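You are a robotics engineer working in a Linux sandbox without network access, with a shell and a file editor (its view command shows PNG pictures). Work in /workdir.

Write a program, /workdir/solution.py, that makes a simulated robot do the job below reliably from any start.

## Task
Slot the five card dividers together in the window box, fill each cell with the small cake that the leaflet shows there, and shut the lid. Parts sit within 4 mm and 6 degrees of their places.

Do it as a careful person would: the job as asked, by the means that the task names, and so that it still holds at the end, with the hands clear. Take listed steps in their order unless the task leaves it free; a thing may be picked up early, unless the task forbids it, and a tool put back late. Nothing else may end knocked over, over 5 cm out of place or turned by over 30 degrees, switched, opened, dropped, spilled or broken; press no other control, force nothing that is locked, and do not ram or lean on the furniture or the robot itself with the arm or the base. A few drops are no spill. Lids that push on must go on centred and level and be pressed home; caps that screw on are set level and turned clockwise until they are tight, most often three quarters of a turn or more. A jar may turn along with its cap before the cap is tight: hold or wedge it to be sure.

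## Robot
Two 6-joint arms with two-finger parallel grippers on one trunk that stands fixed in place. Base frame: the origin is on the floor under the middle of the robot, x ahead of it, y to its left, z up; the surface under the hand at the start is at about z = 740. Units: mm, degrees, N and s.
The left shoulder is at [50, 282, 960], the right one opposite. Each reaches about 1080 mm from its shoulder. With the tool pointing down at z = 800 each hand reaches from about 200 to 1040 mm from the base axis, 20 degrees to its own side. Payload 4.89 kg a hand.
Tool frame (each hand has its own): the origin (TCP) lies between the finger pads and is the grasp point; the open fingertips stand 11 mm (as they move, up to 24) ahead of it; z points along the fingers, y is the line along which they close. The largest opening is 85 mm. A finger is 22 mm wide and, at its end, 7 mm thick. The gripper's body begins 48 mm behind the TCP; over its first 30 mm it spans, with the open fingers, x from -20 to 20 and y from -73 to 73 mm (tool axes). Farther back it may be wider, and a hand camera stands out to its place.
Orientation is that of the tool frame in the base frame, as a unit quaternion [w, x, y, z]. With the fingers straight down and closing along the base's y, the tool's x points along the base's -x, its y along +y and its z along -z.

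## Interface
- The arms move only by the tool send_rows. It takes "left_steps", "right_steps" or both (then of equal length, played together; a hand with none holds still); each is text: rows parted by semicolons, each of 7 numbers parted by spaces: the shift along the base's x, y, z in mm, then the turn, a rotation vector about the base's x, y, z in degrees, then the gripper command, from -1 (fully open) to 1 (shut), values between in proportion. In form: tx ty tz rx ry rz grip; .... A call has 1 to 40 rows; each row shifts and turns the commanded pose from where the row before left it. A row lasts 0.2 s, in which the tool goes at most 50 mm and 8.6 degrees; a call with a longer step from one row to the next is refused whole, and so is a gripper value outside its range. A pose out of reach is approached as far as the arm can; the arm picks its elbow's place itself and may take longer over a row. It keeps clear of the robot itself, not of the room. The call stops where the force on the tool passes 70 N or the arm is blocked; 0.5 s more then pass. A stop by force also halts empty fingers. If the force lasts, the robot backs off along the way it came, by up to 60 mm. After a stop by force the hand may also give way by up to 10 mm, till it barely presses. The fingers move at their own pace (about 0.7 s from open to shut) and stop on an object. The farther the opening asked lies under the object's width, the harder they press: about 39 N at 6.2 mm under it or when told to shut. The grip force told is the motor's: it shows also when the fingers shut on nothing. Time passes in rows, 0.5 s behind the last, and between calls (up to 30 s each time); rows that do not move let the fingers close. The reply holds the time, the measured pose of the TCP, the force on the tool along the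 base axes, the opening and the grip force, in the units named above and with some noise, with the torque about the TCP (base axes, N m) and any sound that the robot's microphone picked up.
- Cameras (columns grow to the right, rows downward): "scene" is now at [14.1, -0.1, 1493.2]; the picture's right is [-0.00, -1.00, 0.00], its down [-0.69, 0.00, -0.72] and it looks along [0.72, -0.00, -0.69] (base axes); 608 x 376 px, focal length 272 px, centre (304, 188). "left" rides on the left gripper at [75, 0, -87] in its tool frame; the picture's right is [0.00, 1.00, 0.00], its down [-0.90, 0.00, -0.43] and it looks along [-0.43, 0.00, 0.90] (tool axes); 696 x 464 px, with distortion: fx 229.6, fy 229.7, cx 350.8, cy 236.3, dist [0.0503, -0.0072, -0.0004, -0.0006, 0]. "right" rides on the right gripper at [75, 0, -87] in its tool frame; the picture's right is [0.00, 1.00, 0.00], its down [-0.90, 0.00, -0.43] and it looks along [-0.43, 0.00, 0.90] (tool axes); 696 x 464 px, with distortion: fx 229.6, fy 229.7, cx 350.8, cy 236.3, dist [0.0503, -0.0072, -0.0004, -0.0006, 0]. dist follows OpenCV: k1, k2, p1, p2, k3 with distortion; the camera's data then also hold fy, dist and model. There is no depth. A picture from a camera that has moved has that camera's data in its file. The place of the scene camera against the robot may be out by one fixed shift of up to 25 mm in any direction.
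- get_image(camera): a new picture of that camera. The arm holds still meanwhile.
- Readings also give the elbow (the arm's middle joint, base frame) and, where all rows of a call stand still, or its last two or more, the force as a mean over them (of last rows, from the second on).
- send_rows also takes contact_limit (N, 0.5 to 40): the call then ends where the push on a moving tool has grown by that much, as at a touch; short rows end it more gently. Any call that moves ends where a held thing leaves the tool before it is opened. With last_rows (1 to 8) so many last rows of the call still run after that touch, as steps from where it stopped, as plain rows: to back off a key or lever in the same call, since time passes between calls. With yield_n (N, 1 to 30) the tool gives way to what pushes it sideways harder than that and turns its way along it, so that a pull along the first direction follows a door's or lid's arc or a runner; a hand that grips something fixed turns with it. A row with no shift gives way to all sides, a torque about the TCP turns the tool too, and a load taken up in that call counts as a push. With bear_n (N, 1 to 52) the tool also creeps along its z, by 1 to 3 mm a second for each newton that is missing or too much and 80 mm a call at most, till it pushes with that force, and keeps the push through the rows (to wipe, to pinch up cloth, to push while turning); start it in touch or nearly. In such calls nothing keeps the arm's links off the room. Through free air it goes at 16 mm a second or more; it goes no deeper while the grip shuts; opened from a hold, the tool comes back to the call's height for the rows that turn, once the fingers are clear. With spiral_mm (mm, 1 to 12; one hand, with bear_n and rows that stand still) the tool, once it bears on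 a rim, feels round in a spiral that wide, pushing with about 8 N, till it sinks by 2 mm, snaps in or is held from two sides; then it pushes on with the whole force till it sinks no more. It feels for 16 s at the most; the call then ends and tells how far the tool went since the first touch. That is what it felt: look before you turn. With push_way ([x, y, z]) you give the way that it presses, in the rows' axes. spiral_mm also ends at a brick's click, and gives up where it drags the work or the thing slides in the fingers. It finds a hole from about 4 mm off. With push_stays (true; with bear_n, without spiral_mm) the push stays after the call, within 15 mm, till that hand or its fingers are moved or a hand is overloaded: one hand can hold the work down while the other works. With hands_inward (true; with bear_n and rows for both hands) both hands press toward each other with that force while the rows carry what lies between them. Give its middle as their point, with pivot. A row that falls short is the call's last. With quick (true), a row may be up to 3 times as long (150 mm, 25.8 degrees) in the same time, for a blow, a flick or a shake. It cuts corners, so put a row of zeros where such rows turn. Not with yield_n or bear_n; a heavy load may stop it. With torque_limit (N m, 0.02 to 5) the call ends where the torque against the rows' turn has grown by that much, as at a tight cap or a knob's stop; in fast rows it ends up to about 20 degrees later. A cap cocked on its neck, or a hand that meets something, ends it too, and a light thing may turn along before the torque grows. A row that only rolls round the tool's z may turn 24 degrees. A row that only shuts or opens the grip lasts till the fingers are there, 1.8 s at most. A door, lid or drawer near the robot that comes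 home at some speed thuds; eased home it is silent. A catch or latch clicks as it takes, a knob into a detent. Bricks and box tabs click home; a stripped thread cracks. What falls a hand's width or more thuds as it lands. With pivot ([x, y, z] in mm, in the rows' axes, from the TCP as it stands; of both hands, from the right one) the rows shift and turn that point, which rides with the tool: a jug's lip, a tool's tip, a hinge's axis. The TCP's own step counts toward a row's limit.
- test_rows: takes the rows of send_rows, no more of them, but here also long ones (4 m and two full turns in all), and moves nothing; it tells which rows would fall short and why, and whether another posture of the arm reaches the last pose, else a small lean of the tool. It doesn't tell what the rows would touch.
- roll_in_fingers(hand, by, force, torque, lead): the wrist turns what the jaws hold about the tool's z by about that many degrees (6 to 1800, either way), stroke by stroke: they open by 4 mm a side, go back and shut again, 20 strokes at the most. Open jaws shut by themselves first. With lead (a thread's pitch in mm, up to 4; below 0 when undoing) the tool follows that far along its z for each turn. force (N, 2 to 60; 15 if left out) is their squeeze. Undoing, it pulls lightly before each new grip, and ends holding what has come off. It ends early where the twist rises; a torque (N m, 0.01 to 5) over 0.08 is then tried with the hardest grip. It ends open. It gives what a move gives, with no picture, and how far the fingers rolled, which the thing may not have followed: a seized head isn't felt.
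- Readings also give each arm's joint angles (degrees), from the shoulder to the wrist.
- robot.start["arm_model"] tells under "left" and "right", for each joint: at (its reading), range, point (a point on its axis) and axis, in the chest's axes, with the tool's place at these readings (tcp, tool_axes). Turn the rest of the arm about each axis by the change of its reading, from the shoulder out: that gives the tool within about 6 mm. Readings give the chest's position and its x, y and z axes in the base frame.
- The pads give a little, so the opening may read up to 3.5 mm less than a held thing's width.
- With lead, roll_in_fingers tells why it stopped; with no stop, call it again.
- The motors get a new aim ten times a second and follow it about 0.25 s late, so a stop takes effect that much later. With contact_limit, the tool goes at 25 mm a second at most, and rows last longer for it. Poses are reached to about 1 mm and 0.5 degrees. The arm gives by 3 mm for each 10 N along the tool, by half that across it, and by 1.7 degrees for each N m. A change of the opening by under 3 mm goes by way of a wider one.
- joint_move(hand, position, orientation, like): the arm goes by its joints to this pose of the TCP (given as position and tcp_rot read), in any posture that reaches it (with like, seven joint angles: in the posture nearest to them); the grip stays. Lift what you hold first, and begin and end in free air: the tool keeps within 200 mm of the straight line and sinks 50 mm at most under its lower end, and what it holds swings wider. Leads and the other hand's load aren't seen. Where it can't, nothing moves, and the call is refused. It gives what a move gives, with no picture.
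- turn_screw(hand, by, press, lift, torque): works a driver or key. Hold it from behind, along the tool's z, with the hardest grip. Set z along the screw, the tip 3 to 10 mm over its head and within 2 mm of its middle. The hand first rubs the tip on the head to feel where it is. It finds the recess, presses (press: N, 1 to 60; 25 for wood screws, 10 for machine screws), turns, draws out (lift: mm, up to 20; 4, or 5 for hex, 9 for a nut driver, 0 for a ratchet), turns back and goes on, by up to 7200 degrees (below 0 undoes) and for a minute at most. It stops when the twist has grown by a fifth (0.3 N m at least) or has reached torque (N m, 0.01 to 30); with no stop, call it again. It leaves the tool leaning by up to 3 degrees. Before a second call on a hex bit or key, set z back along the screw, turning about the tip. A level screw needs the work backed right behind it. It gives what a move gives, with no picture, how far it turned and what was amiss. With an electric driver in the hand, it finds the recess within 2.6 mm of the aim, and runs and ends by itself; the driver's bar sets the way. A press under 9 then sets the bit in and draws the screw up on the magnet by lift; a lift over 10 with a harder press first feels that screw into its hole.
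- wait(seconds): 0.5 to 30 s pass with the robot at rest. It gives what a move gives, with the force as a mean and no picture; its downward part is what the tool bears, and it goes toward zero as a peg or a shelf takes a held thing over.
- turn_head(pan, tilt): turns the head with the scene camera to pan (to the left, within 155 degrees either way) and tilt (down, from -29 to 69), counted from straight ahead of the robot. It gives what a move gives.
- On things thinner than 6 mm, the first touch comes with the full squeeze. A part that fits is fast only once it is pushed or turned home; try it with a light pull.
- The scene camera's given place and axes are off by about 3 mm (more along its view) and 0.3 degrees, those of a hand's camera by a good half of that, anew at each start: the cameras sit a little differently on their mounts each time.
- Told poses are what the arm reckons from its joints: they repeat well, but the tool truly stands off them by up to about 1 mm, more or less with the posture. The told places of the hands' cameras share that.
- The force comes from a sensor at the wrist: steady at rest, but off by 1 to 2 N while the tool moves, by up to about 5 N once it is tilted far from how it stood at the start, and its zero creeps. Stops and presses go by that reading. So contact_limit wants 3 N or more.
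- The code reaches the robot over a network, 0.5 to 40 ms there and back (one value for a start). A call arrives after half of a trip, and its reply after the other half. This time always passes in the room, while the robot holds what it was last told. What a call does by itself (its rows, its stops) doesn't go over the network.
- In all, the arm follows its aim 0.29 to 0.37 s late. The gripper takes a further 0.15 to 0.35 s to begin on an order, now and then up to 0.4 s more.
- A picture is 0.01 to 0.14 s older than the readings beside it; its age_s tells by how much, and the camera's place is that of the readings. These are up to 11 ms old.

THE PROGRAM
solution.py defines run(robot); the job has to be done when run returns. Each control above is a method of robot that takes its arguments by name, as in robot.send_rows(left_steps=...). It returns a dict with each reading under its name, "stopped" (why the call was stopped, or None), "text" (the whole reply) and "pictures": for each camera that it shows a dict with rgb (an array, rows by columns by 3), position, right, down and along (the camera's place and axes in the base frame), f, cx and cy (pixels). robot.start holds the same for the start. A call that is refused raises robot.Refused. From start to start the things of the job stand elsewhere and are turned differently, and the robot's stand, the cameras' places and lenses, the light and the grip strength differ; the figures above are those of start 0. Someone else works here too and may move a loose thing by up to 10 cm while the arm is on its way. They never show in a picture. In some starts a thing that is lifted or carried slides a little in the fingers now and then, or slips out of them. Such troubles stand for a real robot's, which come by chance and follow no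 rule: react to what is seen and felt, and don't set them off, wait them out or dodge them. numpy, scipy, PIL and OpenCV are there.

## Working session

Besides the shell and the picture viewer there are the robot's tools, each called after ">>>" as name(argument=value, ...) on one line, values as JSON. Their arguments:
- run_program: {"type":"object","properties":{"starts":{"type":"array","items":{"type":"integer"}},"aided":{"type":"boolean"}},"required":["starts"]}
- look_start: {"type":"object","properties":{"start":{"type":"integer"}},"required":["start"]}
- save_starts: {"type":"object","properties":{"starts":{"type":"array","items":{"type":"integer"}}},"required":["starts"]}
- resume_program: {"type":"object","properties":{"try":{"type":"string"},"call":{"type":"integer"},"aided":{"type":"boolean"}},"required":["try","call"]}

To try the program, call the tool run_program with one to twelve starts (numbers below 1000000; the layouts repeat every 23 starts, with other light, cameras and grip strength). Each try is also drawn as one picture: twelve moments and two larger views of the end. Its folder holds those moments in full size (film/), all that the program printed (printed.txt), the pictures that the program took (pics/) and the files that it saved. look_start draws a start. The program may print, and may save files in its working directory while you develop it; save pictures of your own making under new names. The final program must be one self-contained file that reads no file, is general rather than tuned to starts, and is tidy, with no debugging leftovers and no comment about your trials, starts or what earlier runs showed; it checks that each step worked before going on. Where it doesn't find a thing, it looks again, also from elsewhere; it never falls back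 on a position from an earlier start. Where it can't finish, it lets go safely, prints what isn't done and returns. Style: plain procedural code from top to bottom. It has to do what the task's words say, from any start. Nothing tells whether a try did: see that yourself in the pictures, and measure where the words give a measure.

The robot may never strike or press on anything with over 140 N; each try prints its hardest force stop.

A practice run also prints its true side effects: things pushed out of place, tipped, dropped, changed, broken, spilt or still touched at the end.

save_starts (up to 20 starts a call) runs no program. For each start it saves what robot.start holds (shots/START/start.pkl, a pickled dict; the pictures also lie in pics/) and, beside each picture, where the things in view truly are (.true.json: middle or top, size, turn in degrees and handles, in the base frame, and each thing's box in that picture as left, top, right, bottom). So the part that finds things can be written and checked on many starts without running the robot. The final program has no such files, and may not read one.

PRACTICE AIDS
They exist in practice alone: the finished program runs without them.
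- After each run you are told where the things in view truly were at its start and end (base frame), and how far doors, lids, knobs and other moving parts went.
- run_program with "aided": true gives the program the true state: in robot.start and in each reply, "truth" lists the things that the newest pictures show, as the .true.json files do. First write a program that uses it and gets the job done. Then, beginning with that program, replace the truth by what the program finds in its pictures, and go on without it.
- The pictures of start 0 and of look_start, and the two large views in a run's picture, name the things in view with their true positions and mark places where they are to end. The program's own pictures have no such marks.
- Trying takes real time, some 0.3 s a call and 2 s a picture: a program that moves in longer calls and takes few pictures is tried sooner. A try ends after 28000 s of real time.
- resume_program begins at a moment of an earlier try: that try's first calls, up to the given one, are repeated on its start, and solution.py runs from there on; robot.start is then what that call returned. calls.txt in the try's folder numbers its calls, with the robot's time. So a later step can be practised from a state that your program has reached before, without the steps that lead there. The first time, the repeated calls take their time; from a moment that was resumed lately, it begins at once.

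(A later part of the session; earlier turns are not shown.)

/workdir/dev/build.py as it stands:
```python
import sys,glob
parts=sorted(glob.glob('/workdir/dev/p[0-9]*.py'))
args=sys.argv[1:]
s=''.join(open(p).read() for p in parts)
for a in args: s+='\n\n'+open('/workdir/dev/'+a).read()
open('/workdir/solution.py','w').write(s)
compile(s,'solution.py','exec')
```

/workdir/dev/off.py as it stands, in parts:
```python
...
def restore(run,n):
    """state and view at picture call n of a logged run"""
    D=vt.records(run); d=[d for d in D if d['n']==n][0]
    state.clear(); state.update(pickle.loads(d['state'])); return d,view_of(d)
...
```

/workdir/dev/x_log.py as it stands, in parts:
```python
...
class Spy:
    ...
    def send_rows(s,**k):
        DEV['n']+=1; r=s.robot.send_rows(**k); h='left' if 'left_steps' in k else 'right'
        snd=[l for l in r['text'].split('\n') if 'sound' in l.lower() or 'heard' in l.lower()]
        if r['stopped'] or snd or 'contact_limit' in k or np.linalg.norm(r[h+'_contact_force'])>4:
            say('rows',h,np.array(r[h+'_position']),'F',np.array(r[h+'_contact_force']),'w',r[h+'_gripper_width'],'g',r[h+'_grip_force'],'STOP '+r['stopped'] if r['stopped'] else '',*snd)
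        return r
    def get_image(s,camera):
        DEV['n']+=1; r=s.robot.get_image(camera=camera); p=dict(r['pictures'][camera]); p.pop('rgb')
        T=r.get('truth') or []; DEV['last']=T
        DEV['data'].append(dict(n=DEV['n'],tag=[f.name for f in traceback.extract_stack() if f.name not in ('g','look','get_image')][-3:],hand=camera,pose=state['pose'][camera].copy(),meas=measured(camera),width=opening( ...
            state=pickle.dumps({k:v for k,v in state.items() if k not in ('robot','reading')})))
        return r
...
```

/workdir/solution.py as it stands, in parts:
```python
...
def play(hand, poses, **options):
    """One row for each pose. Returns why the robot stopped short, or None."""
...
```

```bash
cd /workdir && sed -n '18,400p' runs/015_start55/log.txt | grep -v "^            <" | sed 's/; the commanded pose.*//; s/the force on the tool changed by as much as was asked/touch/' | cut -c1-190
```

```text
  48    61   = inspect None <yam [741.5 -76.5 771. ] t0 q0.79 table>TRUE(yam c [742. -77. 771.] yaw164 t0)
  48    62   = plan_shift [left, [744.6 -76.5 791.    0.   -9. ], [659.2 118.  791.    0.   -9. ]] 
  48    62   take_cake <yam [741.5 -76.5 771. ] t0 q0.79 table> left [744.6 -76.5 791.    0.   -9. ]
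  51    66    = follow_cake [ 0.1 -1.   0.   0.   0. ] <yam [741.6 -77.5 771. ] t0 q0.79 table>TRUE(yam c [742. -77. 771.] yaw164 t0)
  53    68    = follow_cake [ 0.2 -0.1  0.   0.   0. ] <yam [741.8 -77.6 771. ] t0 q0.79 table>TRUE(yam c [742. -77. 771.] yaw164 t0)
  56    70    = lift_cake None w 37.2 g 1.9
  56    70   put_cake <yam [741.8 -77.6 771. ] t0 q0.79 hand> left [659.2 118.  791.    0.   -9. ]
  59    74    rows left [659.  117.8 791.4] F [0.1 0.2 1.2] w 37.2 g 2.3 
  67    82   = inspect None <yam [655.3 117.8 771. ] t0 q0.77 table>TRUE(yam c [656. 118. 771.] yaw165 t0)
  67    82  drag_box [ 821.    -5.  -110.3]
  69    84   fit_frame 1 [865.9 -19.6 -90. ] moved [-0.4  0.3  0.2] q0.66 TRUE(windo [866. -20. 775.] yaw-90 t0)
  71    86   rows left [804.  -19.7 810.6] F [-0.1  0.   0.3] w 23.7 g 0.0 
  76    92   fit_frame 1 [ 820.3   -5.9 -110.1] moved [-0.7 -0.9  0.1] q0.65 TRUE(windo [821.  -6. 775.] yaw-110 t0)
  76    92  take_card <card 0 [ 789.1 -209.3   -0.2] rack> right [ 0.  0. -0.]
  79    96   fit_frame 1 [ 785.8 -209.5    0.2] moved [-3.2 -0.2  0.4] q0.34 TRUE(long  [ 788. -210.  766.] yaw0 t0)
  82    98   rows right [ 789.2 -209.3  790.1] F [ 0.  -0.1  0.3] w 17.9 g 0.1 
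  85   101  lower_card <card 0 [ 789.1 -209.5   -0.2] hand> right [ 0.  0. -0.] 180.00 -1.00
  87   105   fit_frame 1 [ 821.7   -5.9 -110.5] moved [ 1.4  0.1 -0.4] q0.61 TRUE(windo [821.  -6. 775.] yaw-110 t0) TRUE(long  [820.  -6. 828.] yaw54 t0)
  89   108   rows right [821.9  -6.3 830.4] F [-0.2 -0.5  0.1] w 2.3 g 31.0 
  91   110   fit_frame 1 [ 821.8   -6.  -110.3] moved [ 0.1 -0.1  0.2] q0.57 TRUE(windo [821.  -6. 775.] yaw-110 t0) TRUE(long  [821.  -7. 805.] yaw69 t0)
  93   117   rows right [821.5  -5.5 793.5] F [-0.3 -0.1  0.5] w 2.3 g 31.0 STOP stopped in row 26 (right hand): touch
  96   119  fit_frame 1 [ 822.1   -6.6 -110.7] moved [ 0.3 -0.6 -0.3] q0.59 TRUE(windo [821.  -6. 775.] yaw-110 t0) TRUE(long  [821.  -7. 769.] yaw69 t0)
  96   119  take_card <card -90 [ 714.  -247.1   -0.2] rack> right [-20.   0.   8.]
  98   121   fit_frame 1 [ 712.5 -247.8   -0.3] moved [-1.5 -0.7 -0.1] q0.39 TRUE(short [ 713. -248.  766.] yaw0 t0)
 101   124   rows right [ 690.9 -247.8  790.2] F [-0.4 -0.2  0.3] w 17.9 g 0.1 
 104   127  lower_card <card -90 [ 714.  -247.8   -0.2] hand> right [-20.   0.   8.] 0.00 1.00
 106   130   fit_frame 1 [ 821.1   -5.9 -110.8] moved [-1.   0.7 -0.2] q0.53 TRUE(windo [821.  -6. 775.] yaw-110 t0) TRUE(long  [821.  -7. 769.] yaw69 t0)
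 108   133   rows right [829.7  76.7 829.3] F [-0.6 -0.1  0.5] w 2.3 g 31.6 
 110   136   fit_frame 1 [ 820.1   -5.5 -110.7] moved [-1.   0.3  0.1] q0.45 TRUE(windo [821.  -6. 775.] yaw-110 t0) TRUE(long  [821.  -7. 769.] yaw69 t0)
 112   142   rows right [831.5  85.7 793.5] F [-0.2 -0.6  0.9] w 2.3 g 31.2 STOP stopped in row 26 (right hand): touch
 115   145  fit_frame 1 [ 820.1   -5.  -110.7] moved [-0.   0.5  0.1] q0.45 TRUE(windo [821.  -6. 775.] yaw-110 t0) TRUE(long  [821.  -7. 769.] yaw70 t0)
 115   145  take_card <card -30 [ 713.9 -285.1   -0.2] rack> right [-20.   0.  -0.]
 117   147   fit_frame 1 [ 710.4 -285.7   -0.2] moved [-3.5 -0.7 -0. ] q0.41 TRUE(short [ 713. -286.  766.] yaw0 t0)
 120   150   rows right [ 693.8 -285.8  790.5] F [-0.2 -0.5  0.2] w 17.9 g 0.0 
 123   153  lower_card <card -30 [ 713.9 -285.7   -0.2] hand> right [-20.   0.  -0.] 0.00 -1.00
 125   157   fit_frame 1 [ 819.7   -5.1 -110.8] moved [-0.4 -0.1 -0.1] q0.55 TRUE(windo [821.  -6. 775.] yaw-110 t0) TRUE(long  [821.  -7. 769.] yaw70 t0)
 127   160   rows right [816.7  38.2 830.3] F [-0.4 -0.5  0.4] w 2.3 g 31.3 
 129   163   fit_frame 1 [ 819.    -5.4 -110.3] moved [-0.7 -0.3  0.5] q0.46 TRUE(windo [820.  -6. 775.] yaw-110 t0) TRUE(long  [819.  -7. 769.] yaw70 t0) TRUE(short [829.  22. 806.] yaw-21 
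 131   169   rows right [811.   29.5 793.5] F [-0.2 -0.3  0.7] w 2.3 g 31.3 STOP stopped in row 26 (right hand): touch
 134   172  fit_frame 1 [ 818.5   -5.1 -110.3] moved [-0.5  0.3  0. ] q0.54 TRUE(windo [819.  -6. 775.] yaw-110 t0) TRUE(long  [819.  -6. 769.] yaw70 t0) TRUE(short [829.  22. 769.] yaw-20 t
 134   172  take_card <card 30 [ 713.8 -323.1   -0.2] rack> right [-20.   0.  -0.]
 136   174   fit_frame 1 [ 710.1 -324.1   -0.2] moved [-3.6 -1.  -0.1] q0.44 TRUE(short [ 713. -324.  766.] yaw0 t0)
 139   176   rows right [ 694.1 -324.   791.1] F [-0.7 -0.1  0.6] w 17.9 g 0.2 
 142   180  lower_card <card 30 [ 713.8 -324.1   -0.2] hand> right [-20.   0.  -0.] 0.00 -1.00
 144   185   fit_frame 1 [ 818.1   -5.1 -110.3] moved [-0.4  0.  -0. ] q0.61 TRUE(windo [819.  -6. 775.] yaw-110 t0) TRUE(long  [819.  -6. 769.] yaw70 t0) TRUE(short [829.  22. 769.] yaw-20 
 146   188   rows right [794.  -18.6 829.8] F [-0.2 -0.1  0.4] w 2.3 g 31.0 
 148   192   fit_frame 1 [ 816.2   -5.  -110.3] moved [-1.8  0.1 -0. ] q0.57 TRUE(windo [817.  -6. 775.] yaw-110 t0) TRUE(long  [816.  -6. 769.] yaw70 t0) TRUE(short [826.  22. 769.] yaw-20 
 150   198   rows right [788.9 -26.8 794. ] F [ 0.  -0.3  0.5] w 2.3 g 30.9 STOP stopped in row 26 (right hand): touch
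 153   201  fit_frame 1 [ 816.4   -5.2 -110.3] moved [ 0.2 -0.3  0. ] q0.61 TRUE(windo [817.  -6. 775.] yaw-110 t0) TRUE(long  [817.  -5. 769.] yaw70 t0) TRUE(short [826.  23. 769.] yaw-20 t
 153   201  take_card <card 90 [ 713.7 -361.1   -0.2] rack> right [-20.   0.  -0.]
 155   204   fit_frame 1 [ 711.4 -361.9   -0.1] moved [-2.3 -0.8  0.1] q0.42 TRUE(short [ 713. -362.  766.] yaw0 t0)
 158   206   rows right [ 693.5 -361.9  790.6] F [-0.7 -0.3  0.5] w 17.9 g 0.1 
 161   209  lower_card <card 90 [ 713.7 -361.9   -0.2] hand> right [-20.   0.  -0.] 0.00 -1.00
 163   213   fit_frame 1 [ 816.2   -5.1 -110.3] moved [-0.3  0.1 -0.1] q0.63 TRUE(windo [817.  -6. 775.] yaw-110 t0) TRUE(long  [817.  -5. 769.] yaw70 t0) TRUE(short [826.  23. 769.] yaw-20 
 165   216   rows right [771.2 -75.  830.4] F [-0.4 -0.1  0.6] w 2.3 g 31.2 
 167   219   fit_frame 1 [ 815.8   -5.3 -110.5] moved [-0.4 -0.1 -0.1] q0.61 TRUE(windo [816.  -6. 775.] yaw-110 t0) TRUE(long  [816.  -5. 769.] yaw70 t0) TRUE(short [806. -33. 769.] yaw-21 
 169   225   rows right [766.4 -82.4 793.7] F [-0.2 -0.3  0.6] w 2.3 g 31.1 STOP stopped in row 26 (right hand): touch
 172   227  fit_frame 1 [ 816.1   -4.9 -110.5] moved [0.2 0.4 0. ] q0.54 TRUE(windo [816.  -6. 775.] yaw-110 t0) TRUE(long  [816.  -5. 769.] yaw70 t0) TRUE(short [826.  23. 769.] yaw-21 t0) 
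 172   227  fill_cell 0
 172   227   take_cake <steamed [681.2 307.7 771. ] t0 q0.76 table> left [678.8 307.7 794.1   0.    6. ]
 175   231    = follow_cake [-0.2 -0.1  0.   0.   0. ] <steamed [681.  307.6 771. ] t0 q0.76 table>TRUE(steam [681. 308. 771.] yaw154 t0)
 177   232    = follow_cake [-0.2 -0.1  0.   0.   0. ] <steamed [680.8 307.5 771. ] t0 q0.76 table>TRUE(steam [681. 308. 771.] yaw154 t0)
 180   236    = lift_cake None w 37.6 g 2.4
 180   236   lower_cake <steamed [680.8 307.5 771. ] t0 q0.76 hand> left 0
 182   240    fit_frame 1 [ 815.3   -5.9 -110.2] moved [-0.7 -1.   0.3] q0.48 TRUE(windo [816.  -6. 775.] yaw-110 t0) TRUE(long  [816.  -5. 769.] yaw70 t0) TRUE(short [806. -33. 769.] yaw-21
 182   240    fit_level <steamed [886.2  96.7 833.4] t0 q0.73 hand> moved [-0.2  0.5  0. ] inbox [-120.8   31.1  833.4] TRUE(steam [887.  97. 833.] yaw177 t1)
 184   245    rows left [883.4  95.3 797.7] F [1.2 0.3 2. ] w 37.6 g 2.8 
 188   248    fit_frame 1 [ 815.3   -5.3 -110.2] moved [-0.   0.6 -0. ] q0.55 TRUE(windo [816.  -5. 775.] yaw-110 t0) TRUE(long  [816.  -5. 769.] yaw70 t0) TRUE(short [806. -33. 769.] yaw-21
 188   248    fit_level <steamed [887.6  97.6 773.5] t0 q0.75 cell> moved [1.7 1.  0. ] inbox [-121.5   32.2  773.5] TRUE(steam [887.  97. 774.] yaw178 t0)
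 188   248  fill_cell 1
 188   249   take_cake <steamed [637.7   7.4 771. ] t0 q0.74 table> left [635.3   7.4 794.1   0.    6. ]
 190   250    = follow_cake [-0.9 -0.8  0.   0.   0. ] <steamed [636.8   6.6 771. ] t0 q0.74 table>TRUE(steam [637.   7. 771.] yaw-41 t0)
 192   252    = follow_cake [ 0.2 -0.1  0.   0.   0. ] <steamed [637.    6.5 771. ] t0 q0.74 table>TRUE(steam [637.   7. 771.] yaw-41 t0)
 195   255    = lift_cake None w 37.2 g 2.0
 195   255   lower_cake <steamed [637.    6.5 771. ] t0 q0.74 hand> left 1
 197   258    fit_frame 1 [ 815.7   -4.6 -110.2] moved [0.4 0.7 0. ] q0.44 TRUE(windo [816.  -5. 775.] yaw-110 t0) TRUE(long  [816.  -5. 769.] yaw70 t0) TRUE(short [826.  23. 769.] yaw-21 t0
 197   258    fit_level <steamed [827.3 118.8 833.1] t0 q0.71 hand> moved [-0.4  0.4  0. ] inbox [-119.8  -31.6  833.1] TRUE(steam [828. 118. 833.] yaw-16 t1)
 199   262    rows left [826.7 117.6 797.4] F [0.6 0.1 2.2] w 37.2 g 2.3 
 203   266    fit_frame 1 [ 814.3   -4.6 -109.8] moved [-1.4  0.   0.4] q0.57 TRUE(windo [815.  -5. 775.] yaw-110 t0) TRUE(long  [815.  -5. 769.] yaw70 t0) TRUE(short [825.  23. 769.] yaw-20
 203   266    fit_level <steamed [829.4 119.4 773.5] t0 q0.70 cell> moved [3.6 0.5 0. ] inbox [-121.7  -27.8  773.5] TRUE(steam [828. 119. 774.] yaw-16 t0)
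 203   266  fill_cell 2
 203   266   take_cake <sesame [730.   86.9 771. ] t0 q0.84 table> left [727.6  86.9 794.1   0.    6. ]
 205   268    = follow_cake [-0.1 -0.1  0.   0.   0. ] <sesame [729.9  86.8 771. ] t0 q0.84 table>TRUE(sesam [729.  87. 771.] yaw53 t0)
 207   269    = follow_cake [-0.4 -0.2  0.   0.   0. ] <sesame [729.6  86.7 771. ] t0 q0.84 table>TRUE(sesam [729.  87. 771.] yaw53 t0)
 209   272     rows left [727.2  87.  794.6] F [ 1.  -0.1  0.7] w 37.2 g 2.9 STOP stopped in row 1 (left hand): the held thing left the tool
 211   274    = lift_cake None w 37.2 g 2.0
 211   274   lower_cake <sesame [729.6  86.7 771. ] t0 q0.84 hand> left 2
 213   278    fit_frame 1 [ 814.6   -4.9 -110. ] moved [ 0.3 -0.4 -0.2] q0.57 TRUE(windo [815.  -5. 775.] yaw-110 t0) TRUE(long  [815.  -5. 769.] yaw70 t0) TRUE(short [825.  23. 769.] yaw-20
 213   278    fit_level <sesame [862.4  42.3 832.8] t0 q0.87 hand> moved [-1.5  0.7  0. ] inbox [-60.7  28.8 832.8] TRUE(sesam [863.  41. 832.] yaw80 t0)
 215   283    rows left [862.5  40.7 797.4] F [ 0.4 -0.5  1.3] w 37.2 g 1.9 
 219   286    fit_frame 1 [ 814.3   -5.  -109.9] moved [-0.4 -0.1  0. ] q0.61 TRUE(windo [815.  -5. 775.] yaw-110 t0) TRUE(long  [815.  -5. 769.] yaw70 t0) TRUE(short [805. -33. 769.] yaw-20
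 219   286    fit_level <sesame [865.2  42.7 773.5] t0 q0.88 cell> moved [1.3 1.9 0. ] inbox [-62.2  31.6 773.5] TRUE(sesam [864.  42. 774.] yaw80 t0)
 219   286  fill_cell 3
 219   286   take_cake <sesame [ 882.8 -434.   759. ] t0 q0.85 table> right [ 880.3 -434.   782.1    0.     6. ]
 222   291    = follow_cake [-0.2 -0.5  0.   0.   0. ] <sesame [ 882.6 -434.5  759. ] t0 q0.85 table>TRUE(sesam [ 882. -434.  759.] yaw-140 t0)
 224   292    = follow_cake [-0.3  0.2  0.   0.   0. ] <sesame [ 882.3 -434.3  759. ] t0 q0.85 table>TRUE(sesam [ 882. -434.  759.] yaw-140 t0)
 227   295    = lift_cake None w 37.6 g 2.0
 227   295   lower_cake <sesame [ 882.3 -434.3  759. ] t0 q0.85 hand> right 3
 229   300    fit_frame 1 [ 815.2   -3.3 -110.1] moved [ 0.9  1.8 -0.2] q0.52 TRUE(windo [815.  -5. 775.] yaw-110 t0) TRUE(long  [815.  -5. 769.] yaw70 t0) TRUE(short [825.  24. 769.] yaw-21
 229   300    fit_level <sesame [807.   61.4 833.6] t0 q0.81 hand> moved [ 0.9 -0.8  0. ] inbox [-57.8 -30.  833.6] TRUE(sesam [806.  62. 833.] yaw-115 t0)
 231   304    rows right [804.5  62.4 797.4] F [-0.3 -0.6  1.4] w 37.6 g 1.9 
 235   308    fit_frame 1 [ 813.9   -2.3 -110.1] moved [-1.3  1.   0.1] q0.55 TRUE(windo [814.  -4. 775.] yaw-110 t0) TRUE(long  [814.  -4. 769.] yaw70 t0) TRUE(short [824.  24. 769.] yaw-19
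 235   308    fit_level <sesame [808.6  66.  773.5] t0 q0.85 cell> moved [3.2 1.3 0. ] inbox [-62.3 -28.4 773.5] TRUE(sesam [806.  64. 774.] yaw-115 t0)
 235   308  fill_cell 4
 235   308   take_cake <coconut [940.1 316.5 771. ] t0 q0.73 table> left [937.6 316.5 794.1   0.    6. ]
 238   312    = follow_cake [-0.1  0.   0.   0.   0. ] <coconut [940.  316.5 771. ] t0 q0.73 table>TRUE(cocon [940. 317. 771.] yaw-136 t0)
 240   314    = follow_cake [-0.2  0.2  0.   0.   0. ] <coconut [939.8 316.7 771. ] t0 q0.73 table>TRUE(cocon [940. 317. 771.] yaw-136 t0)
 243   316    = lift_cake None w 37.2 g 2.2
 243   316   lower_cake <coconut [939.8 316.7 771. ] t0 q0.73 hand> left 4
 245   320    fit_frame 1 [ 813.7   -3.6 -109.8] moved [-0.2 -1.3  0.3] q0.55 TRUE(windo [814.  -4. 775.] yaw-110 t0) TRUE(long  [814.  -4. 769.] yaw70 t0) TRUE(short [824.  24. 769.] yaw-19
 245   320    fit_level <coconut [843.4 -12.8 833.1] t0 q0.81 hand> moved [-0.1  0.7  0. ] inbox [ -1.4  31.1 833.1] TRUE(cocon [843. -13. 834.] yaw-111 t1)
 247   323    rows left [841.  -15.4 796.8] F [0.9 0.2 0.9] w 37.2 g 2.5 
 251   327    fit_frame 1 [ 813.5   -3.5 -109.7] moved [-0.1  0.1  0. ] q0.59 TRUE(windo [814.  -4. 775.] yaw-110 t0) TRUE(long  [814.  -4. 769.] yaw70 t0) TRUE(short [824.  24. 769.] yaw-19
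 251   327    fit_level <coconut [842.9 -14.2 773.5] t0 q0.78 cell> moved [ 0.1 -0.3  0. ] inbox [  0.2  31.2 773.5] TRUE(cocon [843. -14. 774.] yaw-111 t0)
 251   327  fill_cell 5
 251   327   take_cake <coconut [ 665.7 -130.2  771. ] t0 q0.69 table> left [ 663.2 -130.2  794.1    0.     6. ]
 253   329    = follow_cake [-1.3 -0.8  0.   0.   0. ] <coconut [ 664.4 -131.1  771. ] t0 q0.69 table>TRUE(cocon [ 665. -131.  771.] yaw-25 t0)
 255   331    = follow_cake [-0.4 -0.3  0.   0.   0. ] <coconut [ 664.  -131.3  771. ] t0 q0.69 table>TRUE(cocon [ 665. -131.  771.] yaw-25 t0)
 258   334     rows left [ 662.6 -130.7  798.2] F [0.8 0.9 5. ] w 37.2 g 4.0 STOP stopped in row 2 (left hand): the held thing left the tool
 258   334  PRINT Trouble:
 258   334  PRINT the left hand was stopped: stopped in row 2 (left hand): the held thing left the tool
 258   334  free_hand left
 259   335   put_cake <coconut [ 664.  -131.3  771. ] t0 q0.69 hand> left [653.6 -14.  794.1   0.    6. ]
 262   339    rows left [654.2 -14.5 795.4] F [0.7 0.3 2.3] w 36.8 g 1.8 
 265   341  free_hand right
 266   341  look_round
 283   357   fit_frame 4 [ 814.2   -2.9 -109.8] moved [-0.8 -1.9  0.2] q0.47 
 283   361   = note_cakes True 
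 283   361  fill_cell 5
 283   361   take_cake <coconut [657.8 -13.4 771. ] t0 q0.61 table> left [655.4 -13.4 794.1   0.    6. ]
 286   366    = follow_cake [-0.5 -1.   0.   0.   0. ] <coconut [657.3 -14.5 771. ] t0 q0.61 table>TRUE(cocon [657. -14. 771.] yaw-27 t0)
 288   368    = follow_cake [-0.6  0.3  0.   0.   0. ] <coconut [656.7 -14.2 771. ] t0 q0.61 table>TRUE(cocon [657. -14. 771.] yaw-27 t0)
 291   370    = lift_cake None w 36.8 g 1.2
 291   370   lower_cake <coconut [656.7 -14.2 771. ] t0 q0.61 hand> left 5
 293   373    fit_frame 1 [ 813.4   -3.4 -109.8] moved [-0.8 -0.6  0.1] q0.61 TRUE(windo [814.  -4. 775.] yaw-110 t0) TRUE(long  [814.  -4. 769.] yaw70 t0) TRUE(short [824.  24. 769.] yaw-19
 293   373    fit_level <coconut [784.5   8.6 832.7] t0 q0.76 hand> moved [0.2 0.5 0. ] inbox [ -1.6 -31.2 832.7] TRUE(cocon [785.   8. 833.] yaw-2 t0)
 295   377    rows left [781.8   5.7 797.2] F [0.5 0.3 0.9] w 36.8 g 0.6 
 299   380    fit_frame 1 [ 811.3   -2.1 -109.9] moved [-2.1  1.3 -0.1] q0.62 TRUE(windo [812.  -3. 775.] yaw-110 t0) TRUE(long  [812.  -4. 769.] yaw70 t0) TRUE(short [822.  25. 769.] yaw-20
 299   380    fit_level <coconut [782.7   8.5 773.5] t0 q0.71 cell> moved [0.5 0.1 0. ] inbox [ -0.2 -30.5 773.5] TRUE(cocon [782.   8. 774.] yaw-2 t0)
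 299   380  fill_cell 6
 299   380   take_cake <chocolate [757.1 182.3 771. ] t0 q0.86 table> left [754.7 182.3 794.1   0.    6. ]
 301   382    = follow_cake [0.3 0.2 0.  0.  0. ] <chocolate [757.4 182.5 771. ] t0 q0.86 table>TRUE(choco [758. 183. 771.] yaw166 t0)
 303   384    = follow_cake [-0.5 -0.2  0.   0.   0. ] <chocolate [757.  182.4 771. ] t0 q0.86 table>TRUE(choco [758. 183. 771.] yaw166 t0)
 306   387    = lift_cake None w 37.6 g 2.5
 306   387   lower_cake <chocolate [757.  182.4 771. ] t0 q0.86 hand> left 6
 308   390    fit_frame 1 [ 811.6   -3.  -110.1] moved [ 0.2 -0.8 -0.1] q0.56 TRUE(windo [812.  -3. 775.] yaw-110 t0) TRUE(long  [812.  -4. 769.] yaw70 t0) TRUE(short [822.  25. 769.] yaw-20
 308   390    fit_level <chocolate [820.6 -68.3 833.7] t0 q0.85 hand> moved [-0.   1.8  0. ] inbox [ 58.2  30.9 833.7] TRUE(choco [822. -70. 834.] yaw-168 t0)
 310   394    rows left [818.  -70.9 797.2] F [0.6 0.4 0.5] w 37.6 g 2.2 
 314   398    fit_frame 1 [ 811.4   -2.7 -110.1] moved [-0.1  0.3 -0. ] q0.61 TRUE(windo [812.  -3. 775.] yaw-110 t0) TRUE(long  [811.  -3. 769.] yaw70 t2) TRUE(short [822.  25. 769.] yaw-20
 314   398    fit_level <chocolate [821.4 -69.6 773.5] t0 q0.85 cell> moved [1.4 0.1 0. ] inbox [ 59.4  32.3 773.5] TRUE(choco [821. -70. 774.] yaw-167 t0)
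 314   398  fill_cell 7
 314   398   take_cake <chocolate [672.7 203.7 771. ] t0 q0.86 table> left [670.3 203.7 794.1   0.    6. ]
 316   400    = follow_cake [-0.  -0.5  0.   0.   0. ] <chocolate [672.7 203.2 771. ] t0 q0.86 table>TRUE(choco [673. 204. 771.] yaw-104 t0)
 318   401    = follow_cake [-0.4  0.4  0.   0.   0. ] <chocolate [672.3 203.6 771. ] t0 q0.86 table>TRUE(choco [673. 204. 771.] yaw-104 t0)
 321   404    = lift_cake None w 37.2 g 1.9
 321   404   lower_cake <chocolate [672.3 203.6 771. ] t0 q0.86 hand> left 7
 323   407    fit_frame 1 [ 811.3   -2.  -110. ] moved [-0.2  0.7  0.1] q0.61 TRUE(windo [812.  -3. 775.] yaw-110 t0) TRUE(long  [811.  -3. 769.] yaw70 t2) TRUE(short [822.  25. 769.] yaw-20
 323   407    fit_level <chocolate [761.1 -46.4 833.1] t0 q0.80 hand> moved [-0.2  2.1  0. ] inbox [ 58.9 -32.  833.1] TRUE(choco [762. -48. 833.] yaw-78 t0)
 325   411    rows left [759.3 -49.  798.4] F [0.5 0.5 0. ] w 37.2 g 2.1 STOP stopped in row 16 (left hand): touch
 329   415    fit_frame 1 [ 809.7   -1.2 -110.6] moved [-1.6  0.8 -0.6] q0.61 TRUE(windo [810.  -2. 775.] yaw-111 t0) TRUE(long  [810.  -3. 769.] yaw70 t0) TRUE(short [820.  26. 769.] yaw-20
 329   415    fit_level <chocolate [761.2 -46.8 773.5] t0 q0.83 cell> moved [ 1.6 -0.4  0. ] inbox [ 59.8 -29.4 773.5] TRUE(choco [761. -47. 774.] yaw-77 t0)
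 329   415  fill_cell 8
 329   415   take_cake <yam [ 917.6 -269.6  771. ] t0 q0.83 table> right [ 915.5 -270.8  794.1   30.     6. ]
 332   419    = follow_cake [ 0.1 -0.3  0.   0.   0. ] <yam [ 917.7 -269.9  771. ] t0 q0.83 table>TRUE(yam c [ 917. -270.  771.] yaw8 t0)
 334   421    = follow_cake [-0.4 -0.   0.   0.   0. ] <yam [ 917.3 -269.9  771. ] t0 q0.83 table>TRUE(yam c [ 917. -270.  771.] yaw8 t0)
 337   423    = lift_cake None w 37.2 g 2.5
 337   423   lower_cake <yam [ 917.3 -269.9  771. ] t0 q0.83 hand> right 8
 339   429    fit_frame 1 [ 809.3   -0.1 -110.8] moved [-0.4  1.1 -0.2] q0.52 TRUE(windo [810.  -2. 775.] yaw-111 t0) TRUE(long  [810.  -3. 769.] yaw70 t0) TRUE(short [820.  26. 769.] yaw-20
 339   429    fit_level <yam [ 793.2 -121.8  833.5] t0 q0.71 hand> moved [-3.1  2.8  0. ] inbox [119.6  28.3 833.5] TRUE(yam c [ 796. -124.  833.] yaw-88 t0)
 339   429  PRINT Trouble:
 339   429  PRINT the cake has slid in the fingers
 339   429  free_hand left
 340   430  free_hand right
 341   430   put_cake <yam [ 917.3 -269.9  771. ] t0 q0.83 hand> right [653.9 -15.2 794.1  30.    6. ]
 344   436    rows right [653.9 -14.9 794.5] F [-0.6 -0.3  0. ] w 37.2 g 2.7 
 347   438  look_round
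 365   455   fit_frame 4 [ 810.6   -0.8 -110.7] moved [-1.4  0.2 -0.7] q0.46 
 365   459   = note_cakes True 
 365   459  fill_cell 8
 365   459   take_cake <yam [655.8 -13.4 771. ] t0 q0.84 table> left [653.4 -13.4 794.1   0.    6. ]
 368   464    = follow_cake [-1.8 -0.6  0.   0.   0. ] <yam [654.1 -14.  771. ] t0 q0.84 table>TRUE(yam c [655. -14. 771.] yaw9 t0)
 370   465    = follow_cake [-0.6 -0.1  0.   0.   0. ] <yam [653.5 -14.1 771. ] t0 q0.84 table>TRUE(yam c [655. -14. 771.] yaw9 t0)
 373   468    = lift_cake None w 37.2 g 2.0
 373   468   lower_cake <yam [653.5 -14.1 771. ] t0 q0.84 hand> left 8
 375   472    fit_frame 1 [ 810.    -1.2 -110.5] moved [-0.6 -0.4  0.2] q0.52 TRUE(windo [810.  -2. 775.] yaw-111 t0) TRUE(long  [810.  -3. 769.] yaw70 t0) TRUE(short [820.  26. 769.] yaw-20
 375   472    fit_level <yam [ 797.1 -123.7  833.3] t0 q0.76 hand> moved [-0.2  0.3  0. ] inbox [119.2  30.9 833.3] TRUE(yam c [ 798. -125.  833.] yaw-57 t0)
 377   476    rows left [ 795.6 -122.3  797.1] F [0.6 0.6 1.9] w 37.2 g 2.3 
 381   480    fit_frame 1 [ 810.    -1.3 -110.6] moved [ 0.  -0.1 -0.1] q0.61 TRUE(windo [810.  -2. 775.] yaw-111 t0) TRUE(long  [810.  -2. 769.] yaw69 t0) TRUE(short [820.  26. 769.] yaw-20
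 381   480    fit_level <yam [ 797.2 -127.   773.5] t0 q0.79 cell> moved [ 0.4 -2.4  0. ] inbox [122.1  32.3 773.5] TRUE(yam c [ 797. -126.  774.] yaw-56 t0)
 381   480  fill_cell 9
 381   480   take_cake <yam [655.9 118.1 771. ] t0 q0.76 table> left [653.4 118.1 794.1   0.    6. ]
 383   482    = follow_cake [-1.  -0.4  0.   0.   0. ] <yam [654.8 117.7 771. ] t0 q0.76 table>TRUE(yam c [656. 118. 771.] yaw165 t0)
 385   484    = follow_cake [-0.7 -0.4  0.   0.   0. ] <yam [654.1 117.3 771. ] t0 q0.76 table>TRUE(yam c [656. 118. 771.] yaw165 t0)
 387   486     rows left [651.3 117.3 794.3] F [ 0.8  0.4 -0.4] w 37.6 g 2.4 STOP stopped in row 1 (left hand): the held thing left the tool
 389   488    = lift_cake None w 37.6 g 2.4
 389   488   lower_cake <yam [654.1 117.3 771. ] t0 q0.76 hand> left 9
 391   492    fit_frame 1 [ 809.9   -1.2 -110.9] moved [-0.1  0.1 -0.3] q0.46 TRUE(windo [810.  -2. 775.] yaw-111 t0) TRUE(long  [810.  -2. 769.] yaw69 t0) TRUE(short [820.  26. 769.] yaw-20
 391   492    fit_level <yam [ 738.4 -103.1  832.7] t0 q0.73 hand> moved [-0.4  0.1  0. ] inbox [120.7 -30.5 832.7] TRUE(yam c [ 740. -105.  833.] yaw100 t1)
 393   495    rows left [ 737.3 -101.2  797.4] F [1.1 0.7 0.6] w 37.6 g 2.3 
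 397   500    fit_frame 1 [ 808.1   -1.2 -111.4] moved [-1.9  0.  -0.5] q0.62 TRUE(windo [808.  -1. 775.] yaw-111 t0) TRUE(long  [808.   0. 769.] yaw69 t0) TRUE(short [797. -29. 769.] yaw-21
 397   500    fit_level <yam [ 737.2 -104.9  773.5] t0 q0.77 cell> moved [ 1.7 -3.3  0. ] inbox [122.4 -28.2 773.5] TRUE(yam c [ 737. -104.  774.] yaw99 t0)
 397   500  shut_lid
 400   505   fit_frame 1 [ 810.2    0.4 -111.3] moved [2.2 1.5 0.1] q0.59 TRUE(windo [808.  -1. 775.] yaw-111 t0) TRUE(long  [808.   0. 769.] yaw69 t0) TRUE(short [819.  27. 769.] yaw-21 t2)
 405   526   rows right [682.9 -56.2 816. ] F [-0.8 -0.7  1.5] w 69.9 g 0.5 STOP stopped in row 18 (right hand): touch
```

View /workdir/runs/015_start55/film.png

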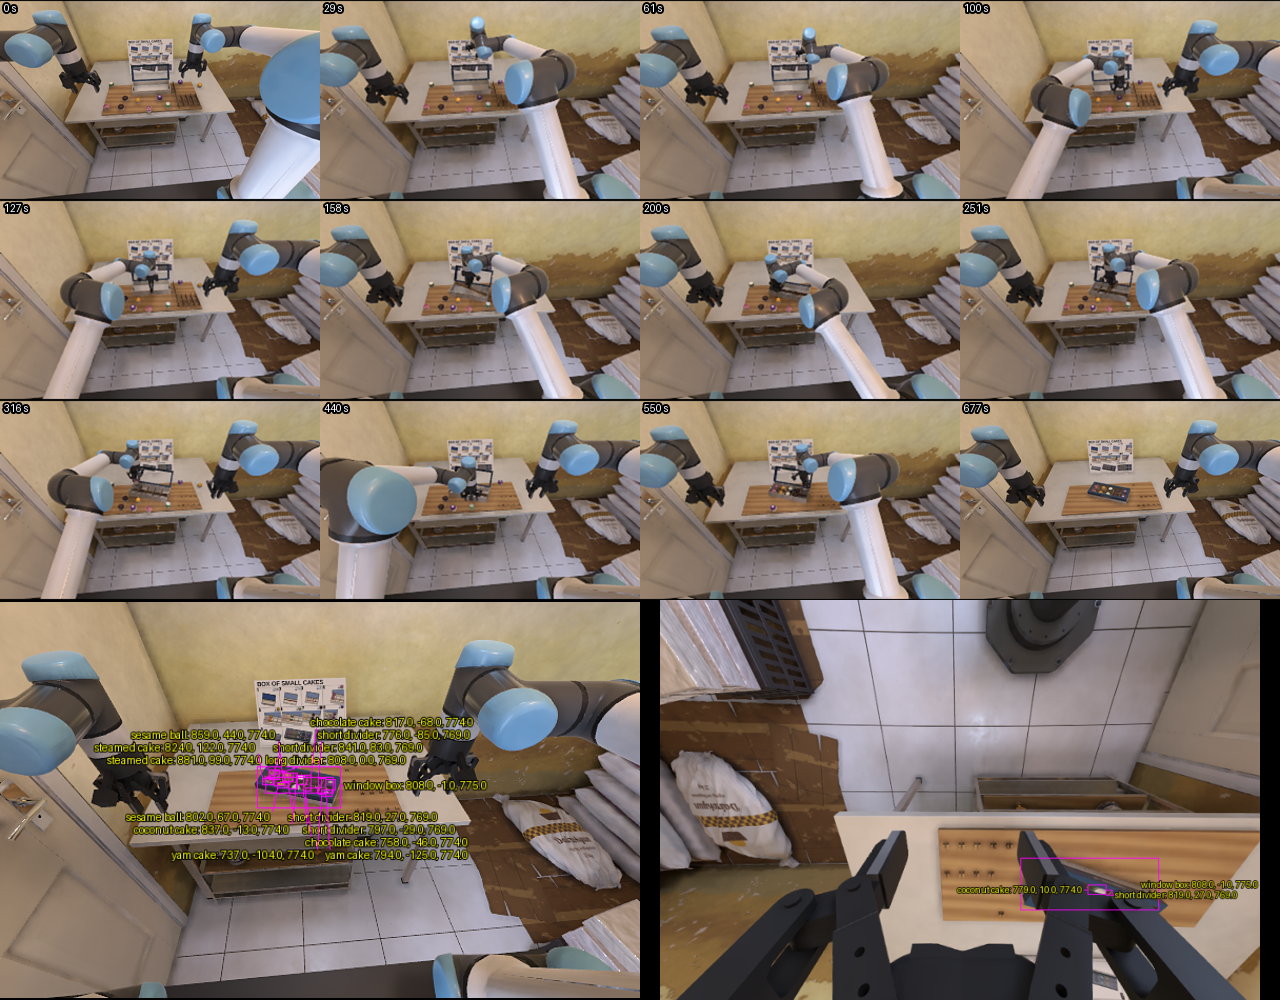

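```bash
cd /workdir
sed -n '252,262p' runs/015_start55/calls.txt; cat > dev/x_t1.py <<'E'
import sys
def run(robot):
    sys.stdout=open('log.txt','w',buffering=1)
    def show(tag,r): print(tag,r['time_s'],r['left_position'],'F',r['left_contact_force'],'w',r['left_gripper_width'],'g',r['left_grip_force'],(r['stopped'] or '')[:70])
    g=1-36.5/42.5
    r=robot.send_rows(left_steps='0 0 0 0 0 0 %.4f'%g); show('grip',r); print(r['text'])
    for i in range(3):
        r=robot.wait(seconds=0.5); show('wait',r)
    for i in range(3):
        r=robot.send_rows(left_steps='0 0 13 0 0 0 %.4f'%g); show('lift',r)
    r=robot.get_image(camera='left'); print([t for t in r['truth'] if 'coco' in t['name']])
E
cp dev/x_t1.py solution.py
```

```text
252 424.1 s send_rows
253 424.2 s get_image
254 425.7 s send_rows
255 425.7 s get_image
256 427.0 s send_rows
257 429.2 s send_rows
258 430.0 s send_rows
259 431.9 s send_rows
260 433.5 s send_rows
261 434.7 s send_rows
262 436.6 s send_rows
```

>>> resume_program(try="015_start55", call=256, aided=true)

```text
start 55: the program ran to its end; ended at 435 s after 8 calls; force stops 0; side effects: kue putu1 broken; kue putu1 is still touched; picture: runs/016_start55/film.png
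truly, at the start (base frame, mm): window box middle [866.0, -20.0, 775.0], turned -90.0 degrees; long divider middle [788.0, -210.0, 766.0], turned 0.0 degrees; short divider middle [713.0, -248.0, 766.0], turned 0.0 degrees; short divider middle [713.0, -286.0, 766.0], turned 0.0 degrees; short divider middle [713.0, -324.0, 766.0], turned 0.0 degrees; short divider middle [713.0, -362.0, 766.0], turned 0.0 degrees; steamed cake middle [681.0, 308.0, 771.0], turned 154.0 degrees; steamed cake middle [637.0, 7.0, 771.0], turned -41.0 degrees; sesame ball middle [882.0, -434.0, 759.0], turned -140.0 degrees; sesame ball middle [729.0, 87.0, 771.0], turned 53.0 degrees; coconut cake middle [940.0, 317.0, 771.0], turned -136.0 degrees; coconut cake middle [665.0, -131.0, 771.0], turned -25.0 degrees; chocolate cake middle [673.0, 204.0, 771.0], turned -104.0 degrees; chocolate cake middle [758.0, 183.0, 771.0], turned 166.0 degrees; yam cake middle [917.0, -270.0, 771.0], turned 8.0 degrees; yam cake middle [742.0, -77.0, 771.0], turned 164.0 degrees
truly, at the end (base frame, mm): window box middle [814.0, -4.0, 775.0], turned -110.0 degrees; long divider middle [814.0, -4.0, 769.0], turned 70.0 degrees; short divider middle [844.0, 80.0, 769.0], turned -21.0 degrees; short divider middle [824.0, 24.0, 769.0], turned -19.0 degrees; short divider middle [784.0, -89.0, 769.0], turned -20.0 degrees; steamed cake middle [884.0, 99.0, 774.0], turned 178.0 degrees; steamed cake middle [826.0, 120.0, 774.0], turned -16.0 degrees; sesame ball middle [806.0, 64.0, 774.0], turned -115.0 degrees; sesame ball middle [863.0, 43.0, 774.0], turned 80.0 degrees; coconut cake middle [843.0, -14.0, 774.0], turned -111.0 degrees; coconut cake middle [665.0, -131.0, 810.0], turned -25.0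 degrees; chocolate cake middle [673.0, 204.0, 771.0], turned -104.0 degrees; chocolate cake middle [758.0, 183.0, 771.0], turned 166.0 degrees; yam cake middle [917.0, -270.0, 771.0], turned 8.0 degrees; yam cake middle [656.0, 118.0, 771.0], turned 165.0 degrees; small cake board middle [788.0, -20.0, 751.0], turned -90.0 degrees
```

```bash
cd /workdir && cat runs/016_start55/log.txt | cut -c1-400; grep -n "width\|grip" runs/005_start9/solution.py | head -20; tail -30 runs/005_start9/printed.txt | cut -c1-200;  tail -30 runs/006_start9/printed.txt | cut -c1-200
```

```text
grip 429.2 [661.9, -131.1, 794.7] F [0.7, -0.2, -0.2] w 33.1 g 19.7 
time_s: 429.2
left_position: [661.9, -131.1, 794.7]
left_tcp_rot: [0.05, -0.001, 0.999, -0.003]
left_contact_force: [0.7, -0.2, -0.2]
left_mean force: [0.71, 0.03, 0.34]
left_wrist_torque: [0.03, 0.1, 0.0]
left_gripper_width: 33.1
left_grip_force: 19.7
left_joint angles: [33.9, 53.5, 0.0, 64.8, 123.2, 92.9, 33.9]
left_elbow: [340.0, 224.1, 1212.7]
right_position: [449.8, -319.7, 1060.0]
right_tcp_rot: [0.0, -0.002, 1.0, 0.0]
right_contact_force: [-0.3, 0.2, -0.1]
right_mean force: [-0.27, 0.06, 0.12]
right_wrist_torque: [-0.04, -0.03, -0.01]
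right_gripper_width: 43.9
right_grip_force: 0.1
right_joint angles: [-5.0, -14.4, 0.0, 114.7, 100.2, 90.0, -5.2]
right_elbow: [-45.0, -403.9, 1372.1]
left joints allow a turn about the tool's z of: [210.0, -140.0]
chest position: [-0.2, -0.2, 960.0]
chest axes: [[1.0, 0.0, 0.0], [0.0, 1.0, 0.0], [0.0, 0.0, 1.0]]
head pan, tilt: [-4.7, 45.0]
wait 430.2 [661.8, -131.0, 793.5] F [0.7, -0.3, 0.3] w 36.8 g 2.0 
wait 431.3 [661.8, -131.0, 793.5] F [1.1, -0.3, 0.2] w 36.8 g 1.1 
wait 432.3 [661.8, -131.0, 793.5] F [0.8, -0.3, 0.2] w 36.8 g 1.8 
lift 433.1 [661.9, -131.0, 806.8] F [0.8, 0.4, -0.5] w 36.8 g 1.7 
lift 434.0 [661.6, -130.8, 820.2] F [1.0, 0.3, -0.7] w 36.8 g 0.9 
lift 434.8 [661.8, -130.8, 832.7] F [0.6, 0.4, -1.0] w 36.8 g 1.6 
[{'name': 'coconut cake', 'centre': [843.0, -14.0, 774.0], 'size': [43.0, 43.0, 38.0], 'yaw': -111.0, 'tilt': 0, 'foot_top_z': [755.0, 793.0]}, {'name': 'coconut cake', 'centre': [665.0, -131.0, 810.0], 'size': [43.0, 43.0, 38.0], 'yaw': -25.0, 'tilt': 0, 'foot_top_z': [791.0, 829.0]}]
20:                r=grip(h,w)
21:                if r[h+'_grip_force']>3: break
23:            grip(h,56)
STOP stopped in row 1 (right hand): the held thing left the tool; the commanded pose is now the measured one
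grip 32.2 -> 33.6 2.5 t 546.3 F [0.1, 0.2, 0.2]
grip 31.4 -> 32.4 3.8 t 548.2 F [0.6, -0.5, 0.2]
grip 56 -> 56.1 0.0 t 549.5 F [0.3, -0.3, -0.2]
r err [ 0.3  0.2 -0.3] [ 0.   0.  -0.1] t 550.9 [742.3, -76.8, 779.7] F [0.2, -0.5, -0.2] T [0.08, 0.0, 0.03] w 56.1 0.0
tip 6
grip 45.0 -> 44.7 0.1 t 552.1 F [0.1, -0.3, -0.3]
grip 44.2 -> 44.7 0.0 t 553.0 F [0.3, -0.5, -0.1]
grip 43.4 -> 44.1 0.0 t 554.5 F [0.2, -0.6, -0.2]
grip 42.6 -> 42.9 0.0 t 555.7 F [0.1, -0.6, -0.1]
grip 41.8 -> 42.0 0.0 t 557.2 F [0.4, -0.5, -0.1]
grip 41.0 -> 42.0 0.1 t 558.0 F [0.1, -0.5, 0.1]
grip 40.2 -> 39.9 0.1 t 559.6 F [0.1, -0.4, 0.0]
grip 39.4 -> 39.9 0.1 t 560.5 F [0.2, -0.6, -0.1]
grip 38.6 -> 38.7 0.1 t 562.0 F [0.0, -0.5, -0.3]
grip 37.8 -> 38.7 0.0 t 562.8 F [0.2, -0.4, -0.1]
grip 37.0 -> 37.5 0.5 t 564.4 F [0.1, -0.7, -0.1]
STOP stopped in row 1 (right hand): the held thing left the tool; the commanded pose is now the measured one
grip 36.2 -> 36.9 0.0 t 565.8 F [0.0, -0.6, -0.4]
STOP stopped in row 1 (right hand): the held thing left the tool; the commanded pose is now the measured one
grip 35.4 -> 36.0 0.9 t 567.1 F [0.2, -0.2, -0.1]
STOP stopped in row 1 (right hand): the held thing left the tool; the commanded pose is now the measured one
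grip 34.6 -> 35.1 1.2 t 568.4 F [0.5, -0.2, -0.2]
grip 33.8 -> 34.8 1.3 t 569.8 F [0.3, 0.1, -0.2]
STOP stopped in row 1 (right hand): the held thing left the tool; the commanded pose is now the measured one
grip 33.0 -> 34.5 6.4 t 571.2 F [0.4, -0.1, -0.3]
grip 56 -> 56.7 0.0 t 572.7 F [0.2, -0.1, -0.4]
r err [ 0.1 -0.5  0.3] [ 0.   0.  -0.1] t 574.7 [742.1, -77.5, 971.3] F [-0.3, -0.1, -0.8] T [0.04, -0.07, 0.01] w 70.8 0.0
[{'name': 'yam cake', 'centre': [917.0, -270.0, 771.0], 'size': [43.0, 43.0, 38.0], 'yaw': 8.0, 'tilt': 0, 'foot_top_z': [752.0, 790.0]}, {'name': 'yam cake', 'centre': [743.0, -76.0, 771.0], 'size': 
r err [ 0.5 -0.2 -0.4] [ 0.1 -0.  -0. ] t 577.0 [650.5, -300.2, 999.6] F [-0.5, -0.1, -0.1] T [0.03, -0.08, 0.01] w 70.8 0.1
grip 39.5 -> 40.5 3.1 t 181.4 F [0.2, -0.3, -0.2]
grip 39.5 -> 39.9 0.8 t 182.3 F [0.0, -0.2, 0.0]
grip 39.5 -> 39.9 1.0 t 183.1 F [0.3, -0.3, 0.0]
grip 39.5 -> 39.9 1.4 t 183.9 F [0.1, -0.3, 0.0]
r err [0.3 0.5 0. ] [ 0.1  0.2 -0.2] t 185.8 [917.3, -269.5, 896.0] F [0.0, -0.1, -0.3] T [0.03, -0.01, 0.0] w 39.9 1.6
{'name': 'yam cake', 'centre': [917.0, -269.0, 871.0], 'size': [43.0, 43.0, 38.0], 'yaw': 8.0, 'tilt': 0, 'foot_top_z': [851.0, 890.0]}
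r err [-0.7 -0.4  0.2] [-0.2 -0.   0.2] t 187.5 [916.3, -270.4, 896.2] F [1.1, -1.1, -0.3] T [0.13, 0.09, 0.05] w 39.9 1.4
r err [ 0.6 -0.4 -0.4] [-0.1 -0.1  0.1] t 189.1 [917.6, -270.4, 895.6] F [0.6, -0.2, -0.6] T [0.05, 0.08, 0.0] w 39.9 1.5
r err [-0.3  0.6  0. ] [-0.1  0.1 -0.3] t 190.9 [916.7, -269.4, 796.5] F [0.5, -0.4, 0.2] T [0.07, 0.05, 0.0] w 39.9 1.2
grip 50 -> 50.1 0.1 t 192.2 F [0.4, -0.5, 0.3]
r err [-0.3 -0.4  0.4] [0.5 0.  0.1] t 193.8 [916.7, -270.4, 921.4] F [0.2, -0.2, -0.3] T [0.03, 0.02, -0.01] w 50.1 0.2
{'name': 'yam cake', 'centre': [916.0, -269.0, 771.0], 'size': [43.0, 43.0, 38.0], 'yaw': 8.0, 'tilt': 0, 'foot_top_z': [752.0, 790.0]}
===== box
r err [ 0.8 -0.1 -0.2] [-0.2 -0.1  0.1] t 196.3 [803.8, -20.1, 899.8] F [0.3, -0.3, -0.1] T [0.07, 0.03, 0.01] w 20.1 0.0
r err [ 0.2 -0.1 -0.7] [ 0.1 -0.1 -0.2] t 199.8 [803.2, -20.1, 899.3] F [0.2, -0.5, 0.8] T [0.09, 0.01, -0.01] w 20.1 0.1
r err [-0.8  0.1  0.5] [ 0.1 -0.1 -0.3] t 202.2 [802.7, -19.9, 808.5] F [0.1, 0.6, 0.2] T [-0.08, -0.01, 0.0] w 20.1 0.0
grip 0 -> 2.4 33.7 t 203.6 F [-0.1, 0.6, 0.3]
r err [-0.6 -0.2  0.6] [ 0.   0.  -0.3] t 206.3 [822.9, 9.8, 808.6] F [-0.9, -1.6, 3.4] T [-0.03, 0.03, -0.01] w 2.4 34.0
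r err [1.1 1.5 0.7] [0.  0.  0.5] t 209.7 [824.6, 51.5, 808.7] F [-1.1, -1.3, 4.5] T [0.21, -0.18, 0.22] w 2.4 33.6
[{'name': 'window box', 'centre': [876.0, 16.0, 775.0], 'size': [305.0, 127.0, 46.0], 'yaw': -124.0, 'tilt': 0, 'foot_top_z': [752.0, 798.0]}]
r err [-0.1 -0.5 -2.8] [-0.   0.3 -0.4] t 211.2 [823.4, 49.5, 815.2] F [0.5, -0.5, -2.9] T [0.17, 0.19, -0.02] w 2.4 33.7
time_s: 212.7
left_position: [650.0, 299.5, 999.8]
left_tcp_rot: [-0.002, 0.0, 1.0, 0.001]
left_cont
[{'name': 'window box', 'centre': [874.0, 14.0, 780.0], 'size': [305.0, 127.0, 46.0], 'yaw': -125.0, 'tilt': 1, 'foot_top_z': [756.0, 805.0]}]
r err [-0.1  0.5  0.9] [-0.2 -0.2  0. ] t 214.2 [823.4, 50.5, 808.9] F [0.2, 0.3, -0.6] T [-0.11, 0.15, 0.0] w 2.4 34.3
grip 20 -> 20.1 0.2 t 215.4 F [0.4, -0.2, -0.3]
r err [ 0.4 -0.4 -0.7] [0. 0. 0.] t 217.1 [823.9, 49.6, 899.3] F [0.1, -0.1, -0.1] T [0.03, 0.02, -0.01] w 20.1 0.1
[{'name': 'window box', 'centre': [874.0, 15.0, 775.0], 'size': [305.0, 127.0, 46.0], 'yaw': -125.0, 'tilt': 0, 'foot_top_z': [752.0, 798.0]}]
```

```bash
cd /workdir && awk 'NR>1{print $1,$2-p}{p=$2}' runs/015_start55/calls.txt | grep -E "^(55|179|194|209|210|226|242|257|290|305|320|336|372|387|388) " | tr '\n' ';'; cat > dev/x_t1.py <<'E'
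import sys
def run(robot):
    sys.stdout=open('log.txt','w',buffering=1)
    def rows(w,n=1,dz=0.0):
        return robot.send_rows(left_steps='; '.join('0 0 %.3f 0 0 0 %.4f'%(dz*(-1)**i,1-w/42.5) for i in range(n)))
    for trial,(w,n,dz) in enumerate([(36.5,1,.02),(36.5,2,.02),(36.5,3,.02),(36.5,4,.02),(36.5,5,.02),(36.5,6,.02),(36.5,1,0),(36.5,1,0),(36.5,1,0),(36.5,1,0),(35,1,0),(35,1,0),(33,1,0),(33,2,.02),(33,4,.02)]):
        t0=rows(58,1)['time_s'] if trial else robot.start['time_s']; out=[]
        for k in range(5):
            r=rows(w,n if k==0 else 1,dz if k==0 else .02)
            out.append('%.1fs w%.1f g%.1f%s'%(r['time_s']-t0,r['left_gripper_width'],r['left_grip_force'],' STOP' if r['stopped'] else ''))
        print(w,n,dz,' | '.join(out))
E
cp dev/x_t1.py solution.py
```

```text
55 1.2;179 2.2;194 1.3;209 2.6;210 0.8;226 2.5;242 1.4;257 2.2;290 1.2;305 1.4;320 1.3;336 1.4;372 1.5;387 2.2;388 0.8;
```

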